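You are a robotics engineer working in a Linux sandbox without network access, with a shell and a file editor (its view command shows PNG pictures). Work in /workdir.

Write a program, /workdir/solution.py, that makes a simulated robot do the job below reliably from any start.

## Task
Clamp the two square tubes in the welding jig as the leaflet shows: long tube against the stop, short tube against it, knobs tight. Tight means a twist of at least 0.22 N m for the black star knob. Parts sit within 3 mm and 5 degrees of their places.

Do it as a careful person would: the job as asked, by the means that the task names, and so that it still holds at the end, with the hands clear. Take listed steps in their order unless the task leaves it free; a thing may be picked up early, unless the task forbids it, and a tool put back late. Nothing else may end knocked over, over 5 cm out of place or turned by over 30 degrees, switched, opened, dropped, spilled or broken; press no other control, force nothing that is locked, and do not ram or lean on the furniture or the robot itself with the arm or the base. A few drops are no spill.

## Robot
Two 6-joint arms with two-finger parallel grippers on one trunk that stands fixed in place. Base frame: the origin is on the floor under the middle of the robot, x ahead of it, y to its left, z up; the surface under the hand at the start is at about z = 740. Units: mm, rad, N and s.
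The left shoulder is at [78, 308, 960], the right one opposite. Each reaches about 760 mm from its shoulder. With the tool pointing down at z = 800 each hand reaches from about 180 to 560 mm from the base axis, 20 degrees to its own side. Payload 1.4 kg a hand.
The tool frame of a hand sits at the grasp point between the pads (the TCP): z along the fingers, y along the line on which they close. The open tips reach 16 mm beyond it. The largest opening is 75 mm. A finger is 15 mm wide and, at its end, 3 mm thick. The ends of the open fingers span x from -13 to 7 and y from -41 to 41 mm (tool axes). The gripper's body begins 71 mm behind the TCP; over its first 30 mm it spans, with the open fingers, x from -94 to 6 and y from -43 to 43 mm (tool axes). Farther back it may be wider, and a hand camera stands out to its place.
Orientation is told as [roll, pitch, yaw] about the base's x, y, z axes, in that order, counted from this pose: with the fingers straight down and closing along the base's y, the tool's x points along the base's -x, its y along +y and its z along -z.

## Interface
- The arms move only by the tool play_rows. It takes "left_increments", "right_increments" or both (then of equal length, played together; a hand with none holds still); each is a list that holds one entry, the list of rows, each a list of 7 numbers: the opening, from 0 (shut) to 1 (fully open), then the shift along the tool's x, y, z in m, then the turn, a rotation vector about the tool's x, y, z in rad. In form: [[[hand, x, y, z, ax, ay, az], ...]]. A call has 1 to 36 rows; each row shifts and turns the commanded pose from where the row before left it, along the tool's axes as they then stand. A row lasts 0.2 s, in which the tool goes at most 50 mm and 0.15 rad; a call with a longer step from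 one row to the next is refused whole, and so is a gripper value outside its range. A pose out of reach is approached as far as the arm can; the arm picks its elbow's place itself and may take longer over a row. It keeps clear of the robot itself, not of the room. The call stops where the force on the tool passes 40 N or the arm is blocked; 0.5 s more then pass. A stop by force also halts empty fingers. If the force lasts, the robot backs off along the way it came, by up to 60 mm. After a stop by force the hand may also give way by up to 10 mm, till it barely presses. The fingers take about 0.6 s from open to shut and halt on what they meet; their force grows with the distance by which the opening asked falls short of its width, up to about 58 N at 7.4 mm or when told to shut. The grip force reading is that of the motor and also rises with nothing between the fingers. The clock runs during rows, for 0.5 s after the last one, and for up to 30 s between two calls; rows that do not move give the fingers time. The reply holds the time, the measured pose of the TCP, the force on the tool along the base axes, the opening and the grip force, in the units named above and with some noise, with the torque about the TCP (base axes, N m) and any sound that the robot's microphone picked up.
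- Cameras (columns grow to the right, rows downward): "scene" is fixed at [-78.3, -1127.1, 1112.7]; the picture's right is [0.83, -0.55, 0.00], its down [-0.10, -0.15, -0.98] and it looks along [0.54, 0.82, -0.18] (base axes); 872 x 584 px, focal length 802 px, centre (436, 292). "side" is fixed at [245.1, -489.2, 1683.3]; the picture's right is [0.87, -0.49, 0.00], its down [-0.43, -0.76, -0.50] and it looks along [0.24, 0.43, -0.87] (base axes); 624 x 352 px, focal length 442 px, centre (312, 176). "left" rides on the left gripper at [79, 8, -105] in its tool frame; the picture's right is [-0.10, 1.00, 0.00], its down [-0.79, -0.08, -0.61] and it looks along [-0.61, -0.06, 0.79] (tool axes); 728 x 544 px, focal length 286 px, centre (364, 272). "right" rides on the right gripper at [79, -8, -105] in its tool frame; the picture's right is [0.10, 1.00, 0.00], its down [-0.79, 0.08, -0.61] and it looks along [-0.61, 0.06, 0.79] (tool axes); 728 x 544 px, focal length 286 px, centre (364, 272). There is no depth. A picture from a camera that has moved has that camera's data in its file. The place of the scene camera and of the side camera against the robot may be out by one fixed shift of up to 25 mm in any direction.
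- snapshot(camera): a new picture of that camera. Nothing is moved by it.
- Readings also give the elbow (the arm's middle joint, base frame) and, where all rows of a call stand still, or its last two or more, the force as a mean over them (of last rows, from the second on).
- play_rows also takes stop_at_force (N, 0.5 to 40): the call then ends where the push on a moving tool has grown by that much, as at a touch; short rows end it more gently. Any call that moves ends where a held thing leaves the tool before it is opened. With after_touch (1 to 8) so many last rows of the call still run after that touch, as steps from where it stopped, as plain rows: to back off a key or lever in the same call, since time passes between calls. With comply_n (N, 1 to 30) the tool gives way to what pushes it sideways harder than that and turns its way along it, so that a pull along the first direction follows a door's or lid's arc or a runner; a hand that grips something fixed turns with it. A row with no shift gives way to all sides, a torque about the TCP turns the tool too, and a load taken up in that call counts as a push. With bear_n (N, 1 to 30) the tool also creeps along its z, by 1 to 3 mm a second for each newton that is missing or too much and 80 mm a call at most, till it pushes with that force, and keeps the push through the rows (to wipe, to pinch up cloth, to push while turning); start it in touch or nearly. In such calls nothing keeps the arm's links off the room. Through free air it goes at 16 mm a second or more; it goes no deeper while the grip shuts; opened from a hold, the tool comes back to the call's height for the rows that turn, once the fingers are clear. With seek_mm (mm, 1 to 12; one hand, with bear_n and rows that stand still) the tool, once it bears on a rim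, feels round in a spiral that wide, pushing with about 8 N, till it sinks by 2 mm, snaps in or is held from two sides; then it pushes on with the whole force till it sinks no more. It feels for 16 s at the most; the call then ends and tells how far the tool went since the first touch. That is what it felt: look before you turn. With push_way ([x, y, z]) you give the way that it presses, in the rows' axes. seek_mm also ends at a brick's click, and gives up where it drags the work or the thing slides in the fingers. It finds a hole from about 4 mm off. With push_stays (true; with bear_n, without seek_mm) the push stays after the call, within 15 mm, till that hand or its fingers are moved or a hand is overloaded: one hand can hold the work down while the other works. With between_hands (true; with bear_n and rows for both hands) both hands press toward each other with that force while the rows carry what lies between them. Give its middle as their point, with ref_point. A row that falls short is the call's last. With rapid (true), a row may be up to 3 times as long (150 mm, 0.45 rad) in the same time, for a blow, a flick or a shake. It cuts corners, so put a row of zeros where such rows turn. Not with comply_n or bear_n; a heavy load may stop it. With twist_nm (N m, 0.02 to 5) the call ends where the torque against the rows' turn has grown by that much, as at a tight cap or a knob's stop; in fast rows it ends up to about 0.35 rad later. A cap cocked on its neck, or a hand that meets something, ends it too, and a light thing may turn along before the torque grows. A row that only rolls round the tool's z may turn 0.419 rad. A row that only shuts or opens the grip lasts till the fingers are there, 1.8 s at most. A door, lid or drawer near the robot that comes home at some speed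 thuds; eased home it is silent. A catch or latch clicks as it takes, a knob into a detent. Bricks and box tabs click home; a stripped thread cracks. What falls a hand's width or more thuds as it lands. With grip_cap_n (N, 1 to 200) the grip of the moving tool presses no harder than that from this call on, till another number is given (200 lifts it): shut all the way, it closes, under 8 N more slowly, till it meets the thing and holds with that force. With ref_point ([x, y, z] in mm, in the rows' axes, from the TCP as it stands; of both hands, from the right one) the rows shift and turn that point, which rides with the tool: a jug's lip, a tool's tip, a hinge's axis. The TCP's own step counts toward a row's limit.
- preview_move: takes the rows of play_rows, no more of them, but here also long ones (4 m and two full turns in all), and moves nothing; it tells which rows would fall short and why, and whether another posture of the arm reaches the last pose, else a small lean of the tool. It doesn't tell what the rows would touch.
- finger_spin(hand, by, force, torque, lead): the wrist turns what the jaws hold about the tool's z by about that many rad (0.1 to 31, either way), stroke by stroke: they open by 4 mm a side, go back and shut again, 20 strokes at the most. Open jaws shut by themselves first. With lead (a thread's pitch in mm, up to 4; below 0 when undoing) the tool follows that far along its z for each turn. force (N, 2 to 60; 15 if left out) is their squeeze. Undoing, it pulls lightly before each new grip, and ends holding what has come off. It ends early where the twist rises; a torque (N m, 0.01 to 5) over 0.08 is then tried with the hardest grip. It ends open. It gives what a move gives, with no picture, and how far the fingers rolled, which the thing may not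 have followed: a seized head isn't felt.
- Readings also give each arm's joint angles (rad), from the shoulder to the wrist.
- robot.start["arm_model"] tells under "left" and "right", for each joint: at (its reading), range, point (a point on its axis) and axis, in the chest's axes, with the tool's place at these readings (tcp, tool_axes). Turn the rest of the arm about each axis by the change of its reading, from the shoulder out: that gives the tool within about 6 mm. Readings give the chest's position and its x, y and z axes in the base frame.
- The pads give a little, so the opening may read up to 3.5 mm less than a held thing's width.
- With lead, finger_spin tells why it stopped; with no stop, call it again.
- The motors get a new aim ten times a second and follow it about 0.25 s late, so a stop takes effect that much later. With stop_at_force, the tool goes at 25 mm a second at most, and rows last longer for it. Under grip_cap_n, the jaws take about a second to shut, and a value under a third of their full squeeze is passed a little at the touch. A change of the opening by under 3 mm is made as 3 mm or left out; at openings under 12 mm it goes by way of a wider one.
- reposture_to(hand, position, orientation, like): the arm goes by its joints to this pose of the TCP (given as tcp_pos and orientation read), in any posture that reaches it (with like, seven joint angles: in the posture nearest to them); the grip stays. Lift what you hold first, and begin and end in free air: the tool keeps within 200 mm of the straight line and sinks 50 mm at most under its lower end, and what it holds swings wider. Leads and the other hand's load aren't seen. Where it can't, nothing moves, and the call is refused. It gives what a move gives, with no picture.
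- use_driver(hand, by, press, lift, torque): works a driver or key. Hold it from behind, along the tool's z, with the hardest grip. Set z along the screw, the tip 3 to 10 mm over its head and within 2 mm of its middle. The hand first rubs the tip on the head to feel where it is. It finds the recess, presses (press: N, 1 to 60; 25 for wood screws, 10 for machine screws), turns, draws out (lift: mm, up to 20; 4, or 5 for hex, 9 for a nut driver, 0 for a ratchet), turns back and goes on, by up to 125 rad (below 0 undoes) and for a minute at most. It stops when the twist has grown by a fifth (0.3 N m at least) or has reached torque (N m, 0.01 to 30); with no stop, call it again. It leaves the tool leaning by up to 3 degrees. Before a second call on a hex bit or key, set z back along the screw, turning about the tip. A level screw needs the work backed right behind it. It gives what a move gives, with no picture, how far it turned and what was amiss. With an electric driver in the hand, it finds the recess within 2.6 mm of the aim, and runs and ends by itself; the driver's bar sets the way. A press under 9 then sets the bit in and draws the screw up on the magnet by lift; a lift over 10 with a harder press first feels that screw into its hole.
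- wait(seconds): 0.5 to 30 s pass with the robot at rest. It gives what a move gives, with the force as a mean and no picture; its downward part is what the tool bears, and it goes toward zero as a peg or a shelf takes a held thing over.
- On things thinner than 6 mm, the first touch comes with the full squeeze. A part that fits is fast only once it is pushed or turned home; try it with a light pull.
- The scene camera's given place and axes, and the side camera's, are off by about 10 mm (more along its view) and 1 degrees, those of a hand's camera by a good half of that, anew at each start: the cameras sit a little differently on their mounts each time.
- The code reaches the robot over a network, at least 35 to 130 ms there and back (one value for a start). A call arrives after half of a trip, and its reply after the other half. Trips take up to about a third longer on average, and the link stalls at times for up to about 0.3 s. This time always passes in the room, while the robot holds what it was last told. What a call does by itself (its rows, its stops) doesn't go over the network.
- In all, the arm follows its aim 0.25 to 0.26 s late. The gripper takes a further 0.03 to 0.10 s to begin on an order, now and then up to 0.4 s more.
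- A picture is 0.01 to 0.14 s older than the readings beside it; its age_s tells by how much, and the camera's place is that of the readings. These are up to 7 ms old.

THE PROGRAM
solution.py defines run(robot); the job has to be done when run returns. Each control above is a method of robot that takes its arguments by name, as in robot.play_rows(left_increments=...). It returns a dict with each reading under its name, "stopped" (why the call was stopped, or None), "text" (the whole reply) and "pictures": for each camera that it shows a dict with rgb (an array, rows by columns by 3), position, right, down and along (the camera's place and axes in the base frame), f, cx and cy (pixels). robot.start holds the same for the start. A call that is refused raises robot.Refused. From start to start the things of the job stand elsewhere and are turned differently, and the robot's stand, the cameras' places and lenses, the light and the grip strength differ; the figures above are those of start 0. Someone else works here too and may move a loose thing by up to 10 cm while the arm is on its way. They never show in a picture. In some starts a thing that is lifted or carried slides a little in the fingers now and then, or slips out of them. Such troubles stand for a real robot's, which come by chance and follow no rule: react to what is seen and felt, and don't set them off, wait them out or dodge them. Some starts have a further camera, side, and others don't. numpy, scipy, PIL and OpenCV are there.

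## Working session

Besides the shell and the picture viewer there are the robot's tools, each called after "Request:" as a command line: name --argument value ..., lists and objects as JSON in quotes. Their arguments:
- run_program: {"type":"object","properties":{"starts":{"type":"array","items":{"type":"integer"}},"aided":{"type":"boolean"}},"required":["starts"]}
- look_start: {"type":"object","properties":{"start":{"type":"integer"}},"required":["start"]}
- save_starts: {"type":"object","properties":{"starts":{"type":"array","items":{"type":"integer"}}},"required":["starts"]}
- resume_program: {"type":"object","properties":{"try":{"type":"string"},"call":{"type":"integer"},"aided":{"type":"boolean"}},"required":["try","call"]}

Start 0 reads:
time_s: 0.0
left_tcp_pos: [286.3, 426.0, 968.5]
left_orientation: [0.017, 0.005, 0.0]
left_wrist_force: [0.3, 0.2, -0.5]
left_ft_torque: [0.0, -0.01, 0.0]
left_gripper_width: 75.0
left_finger_force: 0.0
left_joint angles: [-0.426, 0.098, 0.0, 1.77, 1.272, 1.588, -0.426]
left_elbow: [102.0, 319.1, 1223.1]
right_tcp_pos: [321.2, -224.6, 997.5]
right_orientation: [-0.002, 0.019, -0.002]
right_wrist_force: [0.1, 0.4, -0.8]
right_ft_torque: [0.02, 0.01, 0.03]
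right_gripper_width: 75.0
right_finger_force: 0.1
right_joint angles: [0.241, 0.18, 0.0, 1.562, 1.419, 1.567, 0.241]
right_elbow: [125.1, -284.1, 1220.0]
chest position: [-0.1, 0.1, 960.1]
chest axes: [[1.0, 0.0, 0.0], [0.0, 1.0, 0.0], [0.0, 0.0, 1.0]]
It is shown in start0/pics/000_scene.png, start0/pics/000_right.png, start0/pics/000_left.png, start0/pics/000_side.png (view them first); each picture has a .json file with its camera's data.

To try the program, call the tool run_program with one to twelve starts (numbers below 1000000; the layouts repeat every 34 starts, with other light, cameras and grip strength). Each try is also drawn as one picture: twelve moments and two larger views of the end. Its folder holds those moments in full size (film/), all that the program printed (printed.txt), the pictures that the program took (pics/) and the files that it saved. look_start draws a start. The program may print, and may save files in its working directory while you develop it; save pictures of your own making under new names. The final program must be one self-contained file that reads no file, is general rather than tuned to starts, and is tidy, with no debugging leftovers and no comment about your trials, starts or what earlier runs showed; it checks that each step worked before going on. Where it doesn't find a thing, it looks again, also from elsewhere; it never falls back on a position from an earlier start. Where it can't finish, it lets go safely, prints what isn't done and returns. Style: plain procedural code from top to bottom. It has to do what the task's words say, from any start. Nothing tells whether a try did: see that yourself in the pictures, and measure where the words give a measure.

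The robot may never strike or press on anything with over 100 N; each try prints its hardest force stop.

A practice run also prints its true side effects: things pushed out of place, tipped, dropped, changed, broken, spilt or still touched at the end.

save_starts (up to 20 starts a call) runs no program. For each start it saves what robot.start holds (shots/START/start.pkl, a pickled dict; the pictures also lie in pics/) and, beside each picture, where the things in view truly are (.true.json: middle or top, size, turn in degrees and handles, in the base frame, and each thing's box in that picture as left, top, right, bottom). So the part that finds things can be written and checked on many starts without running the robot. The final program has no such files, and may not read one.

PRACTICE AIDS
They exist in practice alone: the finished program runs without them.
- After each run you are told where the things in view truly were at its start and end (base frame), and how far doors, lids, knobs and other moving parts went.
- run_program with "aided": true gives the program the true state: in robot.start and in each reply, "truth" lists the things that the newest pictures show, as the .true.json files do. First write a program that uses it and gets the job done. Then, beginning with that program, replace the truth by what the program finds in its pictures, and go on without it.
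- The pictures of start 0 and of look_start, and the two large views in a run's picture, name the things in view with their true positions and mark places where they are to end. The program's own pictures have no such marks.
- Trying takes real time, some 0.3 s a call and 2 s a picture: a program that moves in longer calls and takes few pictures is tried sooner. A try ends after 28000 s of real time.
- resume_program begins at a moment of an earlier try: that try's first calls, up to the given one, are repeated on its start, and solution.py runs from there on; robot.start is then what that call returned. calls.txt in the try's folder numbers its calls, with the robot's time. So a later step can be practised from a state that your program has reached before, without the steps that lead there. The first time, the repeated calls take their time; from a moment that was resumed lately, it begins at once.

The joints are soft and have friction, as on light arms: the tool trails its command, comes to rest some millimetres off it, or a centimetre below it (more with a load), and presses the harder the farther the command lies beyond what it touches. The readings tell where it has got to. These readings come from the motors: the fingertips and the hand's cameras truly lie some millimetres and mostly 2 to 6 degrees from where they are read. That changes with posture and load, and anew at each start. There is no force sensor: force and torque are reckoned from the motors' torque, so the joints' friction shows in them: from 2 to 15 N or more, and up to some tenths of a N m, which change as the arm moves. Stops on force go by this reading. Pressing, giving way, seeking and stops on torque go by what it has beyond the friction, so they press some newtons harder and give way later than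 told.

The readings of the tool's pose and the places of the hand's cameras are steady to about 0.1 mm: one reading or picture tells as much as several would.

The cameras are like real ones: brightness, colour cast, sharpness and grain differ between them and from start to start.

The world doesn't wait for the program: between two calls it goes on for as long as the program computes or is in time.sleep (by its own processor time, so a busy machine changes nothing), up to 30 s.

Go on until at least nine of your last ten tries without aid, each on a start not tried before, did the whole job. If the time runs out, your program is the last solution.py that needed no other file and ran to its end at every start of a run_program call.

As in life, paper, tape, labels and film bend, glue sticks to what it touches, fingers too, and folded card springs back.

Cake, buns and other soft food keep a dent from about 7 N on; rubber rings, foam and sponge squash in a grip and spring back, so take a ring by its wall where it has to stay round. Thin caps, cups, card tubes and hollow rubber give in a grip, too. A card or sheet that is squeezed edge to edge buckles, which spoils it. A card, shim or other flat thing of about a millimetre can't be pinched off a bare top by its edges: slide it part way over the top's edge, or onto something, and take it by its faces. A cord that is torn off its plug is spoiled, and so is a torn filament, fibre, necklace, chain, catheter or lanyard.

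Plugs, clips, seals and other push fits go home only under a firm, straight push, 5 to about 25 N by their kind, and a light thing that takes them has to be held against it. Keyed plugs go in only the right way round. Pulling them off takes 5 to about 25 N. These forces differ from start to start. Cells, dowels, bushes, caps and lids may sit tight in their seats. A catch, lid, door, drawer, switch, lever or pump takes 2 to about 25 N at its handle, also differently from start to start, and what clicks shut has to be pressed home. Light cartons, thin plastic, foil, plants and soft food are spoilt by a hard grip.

```bash
cd /workdir; ls -laR . | head -50; cat start0/pics/*.json; nproc; free -g; python3 -c "import cv2, scipy, numpy; print(cv2.__version__, scipy.__version__, numpy.__version__)"
```

```text
.:
total 16
drwxr-xr-x  4 agent agent 4096 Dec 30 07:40 .
drwxr-xr-x 22 root  root  4096 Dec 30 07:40 ..
drwxr-xr-x  2 agent agent 4096 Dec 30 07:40 pics
drwxr-xr-x  3 agent agent 4096 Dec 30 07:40 start0

./pics:
total 8
drwxr-xr-x 2 agent agent 4096 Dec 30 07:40 .
drwxr-xr-x 4 agent agent 4096 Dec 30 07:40 ..

./start0:
total 12
drwxr-xr-x 3 agent agent 4096 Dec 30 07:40 .
drwxr-xr-x 4 agent agent 4096 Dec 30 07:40 ..
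drwxr-xr-x 2 agent agent 4096 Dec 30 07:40 pics

./start0/pics:
total 2172
drwxr-xr-x 2 agent agent   4096 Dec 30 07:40 .
drwxr-xr-x 3 agent agent   4096 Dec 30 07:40 ..
-rw-r--r-- 1 agent agent    196 Jan  1  1970 000_left.json
-rw-r--r-- 1 agent agent 559307 Jan  1  1970 000_left.png
-rw-r--r-- 1 agent agent    198 Jan  1  1970 000_right.json
-rw-r--r-- 1 agent agent 519077 Jan  1  1970 000_right.png
-rw-r--r-- 1 agent agent    198 Jan  1  1970 000_scene.json
-rw-r--r-- 1 agent agent 782682 Jan  1  1970 000_scene.png
-rw-r--r-- 1 agent agent    196 Jan  1  1970 000_side.json
-rw-r--r-- 1 agent agent 328736 Jan  1  1970 000_side.png
{"position": [208.0, 431.5, 1074.2], "right": [0.0966, 0.9952, 0.0169], "down": [0.7899, -0.087, 0.6071], "along": [0.6056, -0.0453, -0.7945], "f": 285.9, "cx": 364.0, "cy": 272.0, "age_s": 0.041}{"position": [243.7, -232.0, 1103.8], "right": [-0.0968, 0.9953, -0.0003], "down": [0.7987, 0.0777, 0.5966], "along": [0.5938, 0.0575, -0.8025], "f": 285.9, "cx": 364.0, "cy": 272.0, "age_s": 0.019}{"position": [-78.3, -1127.1, 1112.7], "right": [0.8347, -0.5506, 0.0], "down": [-0.0985, -0.1494, -0.9839], "along": [0.5417, 0.8213, -0.1789], "f": 802.3, "cx": 436.0, "cy": 292.0, "age_s": 0.043}{"position": [245.1, -489.2, 1683.3], "right": [0.8706, -0.492, 0.0], "down": [-0.4271, -0.7558, -0.4963], "along": [0.2442, 0.4321, -0.8681], "f": 442.0, "cx": 312.0, "cy": 176.0, "age_s": 0.094}2
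               total        used        free      shared  buff/cache   available
Mem:               3           0           3           0           0           3
Swap:              0           0           0
4.12.0 1.16.1 2.3.5
```

View /workdir/start0/pics/000_scene.png

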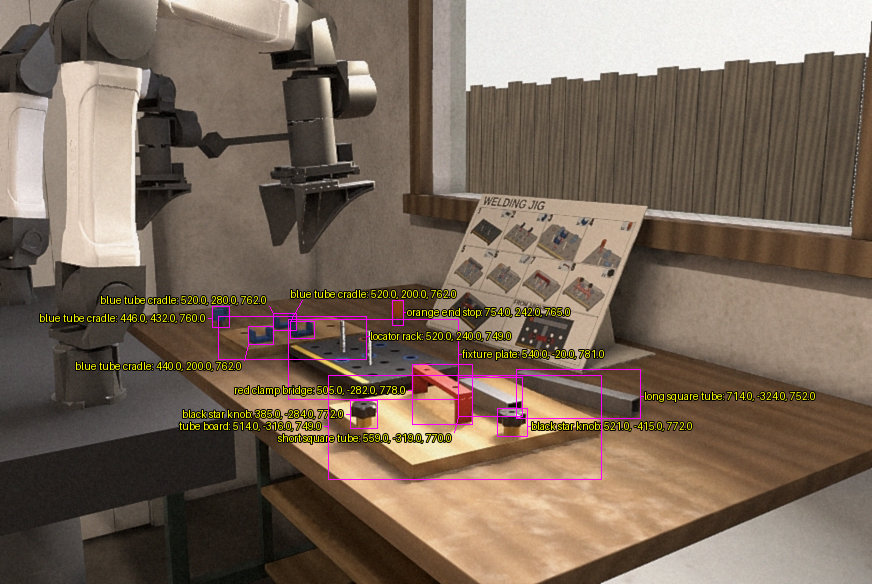

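View /workdir/start0/pics/000_right.png

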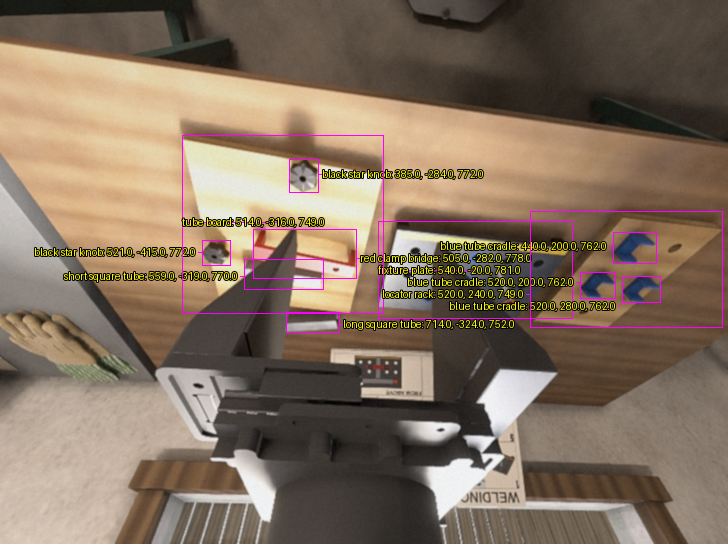

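View /workdir/start0/pics/000_left.png

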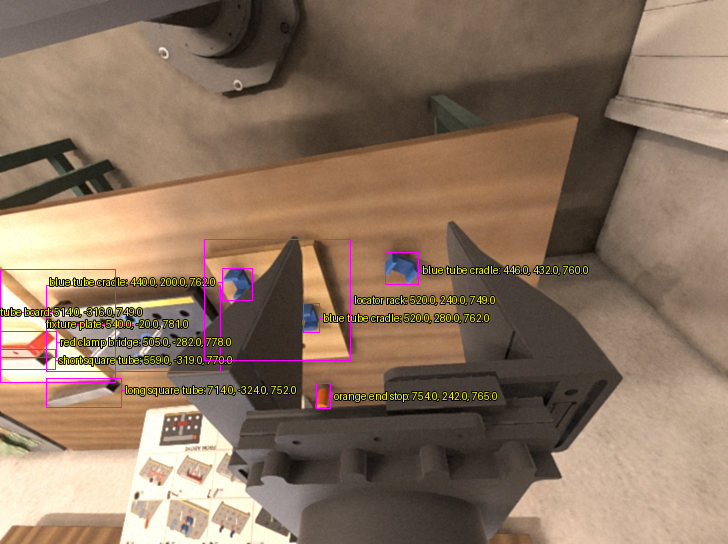

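View /workdir/start0/pics/000_side.png

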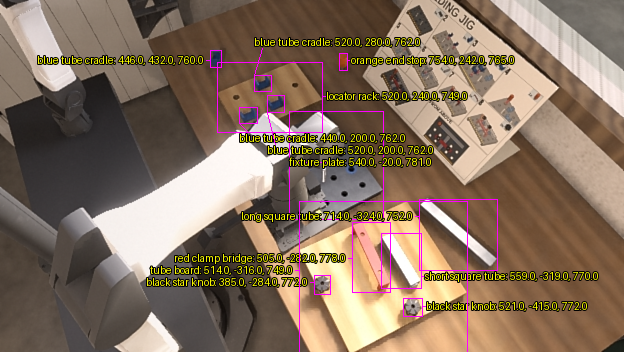

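Request:
save_starts --starts '[0,1,2,3,4,5,6,7,8,9,10,11,12,13,14,15,16]'

```text
shots/0: start.pkl, pics/000_scene.true.json, pics/000_right.true.json, pics/000_left.true.json, pics/000_side.true.json
shots/1: start.pkl, pics/000_scene.true.json, pics/000_right.true.json, pics/000_left.true.json, pics/000_side.true.json
shots/2: start.pkl, pics/000_scene.true.json, pics/000_right.true.json, pics/000_left.true.json, pics/000_side.true.json
shots/3: start.pkl, pics/000_scene.true.json, pics/000_right.true.json, pics/000_left.true.json, pics/000_side.true.json
shots/4: start.pkl, pics/000_scene.true.json, pics/000_right.true.json, pics/000_left.true.json, pics/000_side.true.json
shots/5: start.pkl, pics/000_scene.true.json, pics/000_right.true.json, pics/000_left.true.json, pics/000_side.true.json
shots/6: start.pkl, pics/000_scene.true.json, pics/000_right.true.json, pics/000_left.true.json, pics/000_side.true.json
shots/7: start.pkl, pics/000_scene.true.json, pics/000_right.true.json, pics/000_left.true.json, pics/000_side.true.json
shots/8: start.pkl, pics/000_scene.true.json, pics/000_right.true.json, pics/000_left.true.json, pics/000_side.true.json
shots/9: start.pkl, pics/000_scene.true.json, pics/000_right.true.json, pics/000_left.true.json, pics/000_side.true.json
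shots/10: start.pkl, pics/000_scene.true.json, pics/000_right.true.json, pics/000_left.true.json, pics/000_side.true.json
shots/11: start.pkl, pics/000_scene.true.json, pics/000_right.true.json, pics/000_left.true.json, pics/000_side.true.json
shots/12: start.pkl, pics/000_scene.true.json, pics/000_right.true.json, pics/000_left.true.json, pics/000_side.true.json
shots/13: start.pkl, pics/000_scene.true.json, pics/000_right.true.json, pics/000_left.true.json, pics/000_side.true.json
shots/14: start.pkl, pics/000_scene.true.json, pics/000_right.true.json, pics/000_left.true.json, pics/000_side.true.json
shots/15: start.pkl, pics/000_scene.true.json, pics/000_right.true.json, pics/000_left.true.json, pics/000_side.true.json
shots/16: start.pkl, pics/000_scene.true.json, pics/000_right.true.json, pics/000_left.true.json, pics/000_side.true.json
```

Request:
look_start --start 1

```text
time_s: 0.0
left_tcp_pos: [269.4, 453.6, 968.8]
left_orientation: [0.012, 0.005, 0.003]
left_wrist_force: [-0.4, -0.6, 0.1]
left_ft_torque: [0.01, -0.02, -0.03]
left_gripper_width: 74.9
left_finger_force: 0.0
left_joint angles: [-0.538, 0.091, 0.0, 1.775, 1.274, 1.585, -0.534]
left_elbow: [98.0, 323.1, 1223.1]
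right_tcp_pos: [341.1, -197.6, 969.4]
right_orientation: [0.009, 0.002, 0.002]
right_wrist_force: [0.5, -0.5, -0.5]
right_ft_torque: [0.04, 0.01, -0.03]
right_gripper_width: 74.9
right_finger_force: 0.0
right_joint angles: [0.302, 0.262, 0.0, 1.571, 1.309, 1.562, 0.3]
right_elbow: [145.0, -274.0, 1215.0]
chest position: [-0.0, -0.0, 959.9]
chest axes: [[1.0, 0.0, 0.0], [0.0, 1.0, 0.0], [0.0, 0.0, 1.0]]
pictures: runs/002_start1/pics/000_scene.png, runs/002_start1/pics/000_right.png, runs/002_start1/pics/000_left.png, runs/002_start1/pics/000_side.png
```

```bash
cd /workdir; ls shots/0 shots/0/pics; cat shots/0/pics/000_scene.true.json | python3 -m json.tool | tr -d ' \n' | sed 's/},{/},\n{/g'; echo; python3 -c "
import pickle
d=pickle.load(open('shots/0/start.pkl','rb'))
for k,v in d.items():
    if k=='pictures':
        for c,p in v.items(): print(c,{a:(b.shape if hasattr(b,'shape') else b) for a,b in p.items()})
    else: print(k,repr(v))
"
```

```text
shots/0:
pics
start.pkl

shots/0/pics:
000_left.json
000_left.png
000_left.true.json
000_right.json
000_right.png
000_right.true.json
000_scene.json
000_scene.png
000_scene.true.json
000_side.json
000_side.png
000_side.true.json
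{"time_s":0.0,"things":[{"name":"fixtureplate","centre":[540.0,-20.0,781.0],"size":[270.0,170.0,81.0],"yaw":-90.0,"tilt":0,"foot_top_z":[740.0,821.0],"box":[288,319,458,399]},
{"name":"bluetubecradle","centre":[446.0,432.0,760.0],"size":[22.0,38.0,40.0],"yaw":145.0,"tilt":0,"foot_top_z":[740.0,780.0],"box":[212,306,229,327]},
{"name":"bluetubecradle","centre":[440.0,200.0,762.0],"size":[22.0,38.0,40.0],"yaw":-90.0,"tilt":0,"foot_top_z":[742.0,782.0],"box":[248,326,273,344]},
{"name":"bluetubecradle","centre":[520.0,280.0,762.0],"size":[22.0,38.0,40.0],"yaw":-90.0,"tilt":0,"foot_top_z":[742.0,782.0],"box":[273,313,296,330]},
{"name":"bluetubecradle","centre":[520.0,200.0,762.0],"size":[22.0,38.0,40.0],"yaw":-90.0,"tilt":0,"foot_top_z":[742.0,782.0],"box":[290,321,314,338]},
{"name":"orangeendstop","centre":[754.0,242.0,765.0],"size":[23.0,23.0,50.0],"yaw":-154.0,"tilt":0,"foot_top_z":[740.0,790.0],"box":[392,300,403,325]},
{"name":"longsquaretube","centre":[714.0,-324.0,752.0],"size":[200.0,25.0,25.0],"yaw":103.0,"tilt":90,"foot_top_z":[740.0,765.0],"box":[516,369,640,418]},
{"name":"shortsquaretube","centre":[559.0,-319.0,770.0],"size":[120.0,25.0,25.0],"yaw":-93.0,"tilt":0,"foot_top_z":[758.0,783.0],"box":[458,377,522,416]},
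{"name":"redclampbridge","centre":[505.0,-282.0,778.0],"size":[144.0,22.0,41.0],"yaw":81.0,"tilt":0,"foot_top_z":[758.0,799.0],"box":[412,364,472,424]},
{"name":"blackstarknob","centre":[385.0,-284.0,772.0],"size":[35.0,35.0,28.0],"yaw":-124.0,"tilt":0,"foot_top_z":[758.0,786.0],"box":[350,400,377,428]},
{"name":"blackstarknob","centre":[521.0,-415.0,772.0],"size":[35.0,35.0,28.0],"yaw":81.0,"tilt":0,"foot_top_z":[758.0,786.0],"box":[497,408,527,436]},
{"name":"tubeboard","centre":[514.0,-316.0,749.0],"size":[240.0,280.0,18.0],"yaw":-93.0,"tilt":0,"foot_top_z":[740.0,758.0],"box":[328,375,601,479]},
{"name":"locatorrack","centre":[520.0,240.0,749.0],"size":[160.0,240.0,18.0],"yaw":-90.0,"tilt":0,"foot_top_z":[740.0,758.0],"box":[218,316,366,359]}]}
stopped None
text 'time_s: 0.0\nleft_tcp_pos: [286.3, 426.0, 968.5]\nleft_orientation: [0.017, 0.005, 0.0]\nleft_wrist_force: [0.3, 0.2, -0.5]\nleft_ft_torque: [0.0, -0.01, 0.0]\nleft_gripper_width: 75.0\nleft_finger_force: 0.0\nleft_joint angles: [-0.426, 0.098, 0.0, 1.77, 1.272, 1.588, -0.426]\nleft_elbow: [102.0, 319.1, 1223.1]\nright_tcp_pos: [321.2, -224.6, 997.5]\nright_orientation: [-0.002, 0.019, -0.002]\nright_wrist_force: [0.1, 0.4, -0.8]\nright_ft_torque: [0.02, 0.01, 0.03]\nright_gripper_width: 75.0\nright_finger_force: 0.1\nright_joint angles: [0.241, 0.18, 0.0, 1.562, 1.419, 1.567, 0.241]\nright_elbow: [125.1, -284.1, 1220.0]\nchest position: [-0.1, 0.1, 960.1]\nchest axes: [[1.0, 0.0, 0.0], [0.0, 1.0, 0.0], [0.0, 0.0, 1.0]]'
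time_s 0.0
left_tcp_pos [286.3, 426.0, 968.5]
left_orientation [0.017, 0.005, 0.0]
left_wrist_force [0.3, 0.2, -0.5]
left_ft_torque [0.0, -0.01, 0.0]
left_gripper_width 75.0
left_finger_force 0.0
left_joint angles [-0.426, 0.098, 0.0, 1.77, 1.272, 1.588, -0.426]
left_elbow [102.0, 319.1, 1223.1]
right_tcp_pos [321.2, -224.6, 997.5]
right_orientation [-0.002, 0.019, -0.002]
right_wrist_force [0.1, 0.4, -0.8]
right_ft_torque [0.02, 0.01, 0.03]
right_gripper_width 75.0
right_finger_force 0.1
right_joint angles [0.241, 0.18, 0.0, 1.562, 1.419, 1.567, 0.241]
right_elbow [125.1, -284.1, 1220.0]
chest position [-0.1, 0.1, 960.1]
chest axes [[1.0, 0.0, 0.0], [0.0, 1.0, 0.0], [0.0, 0.0, 1.0]]
scene {'position': (3,), 'right': (3,), 'down': (3,), 'along': (3,), 'f': 802.3, 'cx': 436.0, 'cy': 292.0, 'age_s': 0.043, 'rgb': (584, 872, 3)}
right {'position': (3,), 'right': (3,), 'down': (3,), 'along': (3,), 'f': 285.9, 'cx': 364.0, 'cy': 272.0, 'age_s': 0.019, 'rgb': (544, 728, 3)}
left {'position': (3,), 'right': (3,), 'down': (3,), 'along': (3,), 'f': 285.9, 'cx': 364.0, 'cy': 272.0, 'age_s': 0.041, 'rgb': (544, 728, 3)}
side {'position': (3,), 'right': (3,), 'down': (3,), 'along': (3,), 'f': 442.0, 'cx': 312.0, 'cy': 176.0, 'age_s': 0.094, 'rgb': (352, 624, 3)}
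arm_model {'left': {'at': [-0.42638, 0.09721, 0.0, 1.76959, 1.272, 1.58877, -0.42569], 'range': [[-2.58309, 3.01942], [-1.53589, 2.05949], [0.0, 0.0], [0.03491, 3.05433], [-1.53589, 1.53589], [0.03491, 3.10669], [-2.05949, 2.05949]], 'point': [[60.0, 300.0, -40.9], [78.2, 308.2, 0.0], [78.2, 308.2, 0.0], [101.6, 318.8, 262.8], [330.9, 423.0, 248.7], [367.0, 439.5, 174.8], [330.9, 423.7, 139.4]], 'axis': [[0.0, 0.0, -1.0], [-0.4136, 0.9105, 0.0], [0.0, 0.0, 0.0], [-0.4136, 0.9105, 0.0], [-0.4136, 0.9105, 0.0], [0.9105, 0.4136, 0.0027], [0.0049, -0.0175, 0.9998]], 'slides': [False, False, False, False, False, False, False], 'tcp': [286.2, 426.0, 8.6], 'tool_axes': [[-1.0, -0.0008, 0.0049], [-0.0008, 0.9998, 0.0175], [-0.0049, 0.0175, -0.9998]]}, 'right': {'at': [0.24033, 0.18012, 0.0, 1.56277, 1.41843, 1.568, 0.24138], 'range': [[-2.58309, 3.01942], [-1.53589, 2.05949], [0.0, 0.0], [0.03491, 3.05433], [-1.53589, 1.53589], [0.03491, 3.10669], [-2.05949, 2.05949]], 'point': [[60.0, -300.0, -40.9], [79.4, -295.2, 0.0], [79.4, -295.2, 0.0], [125.4, -284.0, 259.7], [369.8, -224.0, 276.9], [406.7, -215.0, 202.1], [367.7, -224.5, 167.6]], 'axis': [[0.0, 0.0, 1.0], [-0.2381, 0.9712, 0.0], [0.0, 0.0, 0.0], [-0.2381, 0.9712, 0.0], [-0.2381, 0.9712, 0.0], [-0.9711, -0.238, 0.0197], [-0.0198, -0.0019, -0.9998]], 'slides': [False, False, False, False, False, False, False], 'tcp': [321.1, -224.7, 37.5], 'tool_axes': [[-0.9998, 0.001, 0.0198], [0.001, 1.0, -0.0019], [-0.0198, -0.0019, -0.9998]]}}
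```

View /workdir/shots/0/pics/000_scene.png

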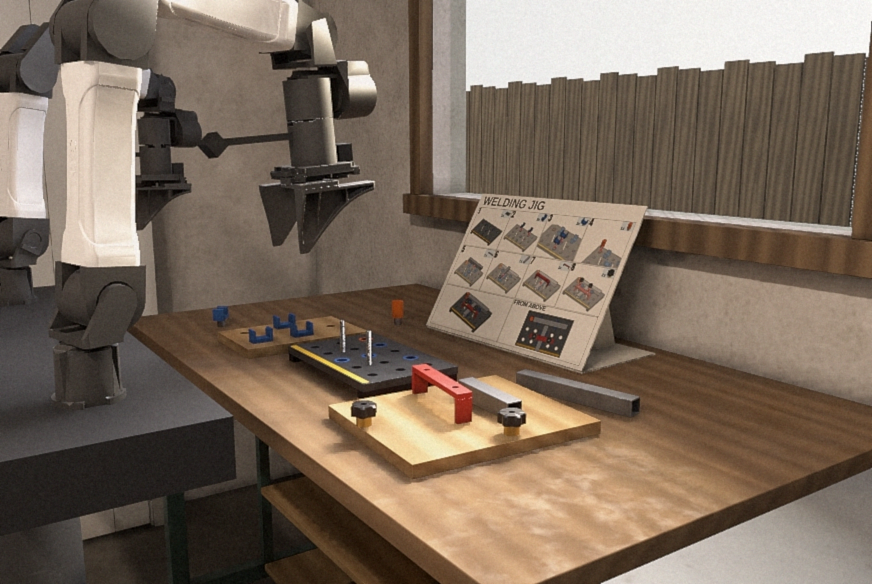

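View /workdir/runs/002_start1/pics/000_scene.png

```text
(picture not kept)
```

Request:
save_starts --starts '[17,18,19,20,21,22,23,24,25,26,27,28,29,30,31,32,33]'

```text
shots/17: start.pkl, pics/000_scene.true.json, pics/000_right.true.json, pics/000_left.true.json, pics/000_side.true.json
shots/18: start.pkl, pics/000_scene.true.json, pics/000_right.true.json, pics/000_left.true.json, pics/000_side.true.json
shots/19: start.pkl, pics/000_scene.true.json, pics/000_right.true.json, pics/000_left.true.json, pics/000_side.true.json
shots/20: start.pkl, pics/000_scene.true.json, pics/000_right.true.json, pics/000_left.true.json, pics/000_side.true.json
shots/21: start.pkl, pics/000_scene.true.json, pics/000_right.true.json, pics/000_left.true.json, pics/000_side.true.json
shots/22: start.pkl, pics/000_scene.true.json, pics/000_right.true.json, pics/000_left.true.json, pics/000_side.true.json
shots/23: start.pkl, pics/000_scene.true.json, pics/000_right.true.json, pics/000_left.true.json, pics/000_side.true.json
shots/24: start.pkl, pics/000_scene.true.json, pics/000_right.true.json, pics/000_left.true.json, pics/000_side.true.json
shots/25: start.pkl, pics/000_scene.true.json, pics/000_right.true.json, pics/000_left.true.json, pics/000_side.true.json
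shots/26: start.pkl, pics/000_scene.true.json, pics/000_right.true.json, pics/000_left.true.json, pics/000_side.true.json
shots/27: start.pkl, pics/000_scene.true.json, pics/000_right.true.json, pics/000_left.true.json, pics/000_side.true.json
shots/28: start.pkl, pics/000_scene.true.json, pics/000_right.true.json, pics/000_left.true.json, pics/000_side.true.json
shots/29: start.pkl, pics/000_scene.true.json, pics/000_right.true.json, pics/000_left.true.json, pics/000_side.true.json
shots/30: start.pkl, pics/000_scene.true.json, pics/000_right.true.json, pics/000_left.true.json, pics/000_side.true.json
shots/31: start.pkl, pics/000_scene.true.json, pics/000_right.true.json, pics/000_left.true.json, pics/000_side.true.json
shots/32: start.pkl, pics/000_scene.true.json, pics/000_right.true.json, pics/000_left.true.json, pics/000_side.true.json
shots/33: start.pkl, pics/000_scene.true.json, pics/000_right.true.json, pics/000_left.true.json, pics/000_side.true.json
```

```bash
cd /workdir; mkdir -p v; cat > sheet.py <<'E'
import sys,cv2,numpy as np
def sheet(files,out,cols=3,w=640,labels=None):
    ims=[]
    for i,f in enumerate(files):
        im=cv2.imread(f) if isinstance(f,str) else f
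        if im is None: continue
        im=cv2.resize(im,(w,int(im.shape[0]*w/im.shape[1])),interpolation=cv2.INTER_AREA if im.shape[1]>w else cv2.INTER_CUBIC)
        cv2.putText(im,labels[i] if labels else (f[-30:] if isinstance(f,str) else str(i)),(4,14),0,0.5,(0,255,0),1)
        ims.append(im)
    h=max(i.shape[0] for i in ims)
    rows=(len(ims)+cols-1)//cols
    S=np.zeros((rows*h,cols*w,3),np.uint8)
    for i,im in enumerate(ims):
        S[i//cols*h:i//cols*h+im.shape[0],i%cols*w:(i%cols+1)*w]=im
    cv2.imwrite(out,S)
if __name__=='__main__':
    sheet(sys.argv[4:],sys.argv[1],int(sys.argv[2]),int(sys.argv[3]))
E
python3 sheet.py v/a.png 3 640 $(for i in 2 3 4 5 6 7 8 9 10; do echo shots/$i/pics/000_scene.png; done)
```

```text
(no output)
```

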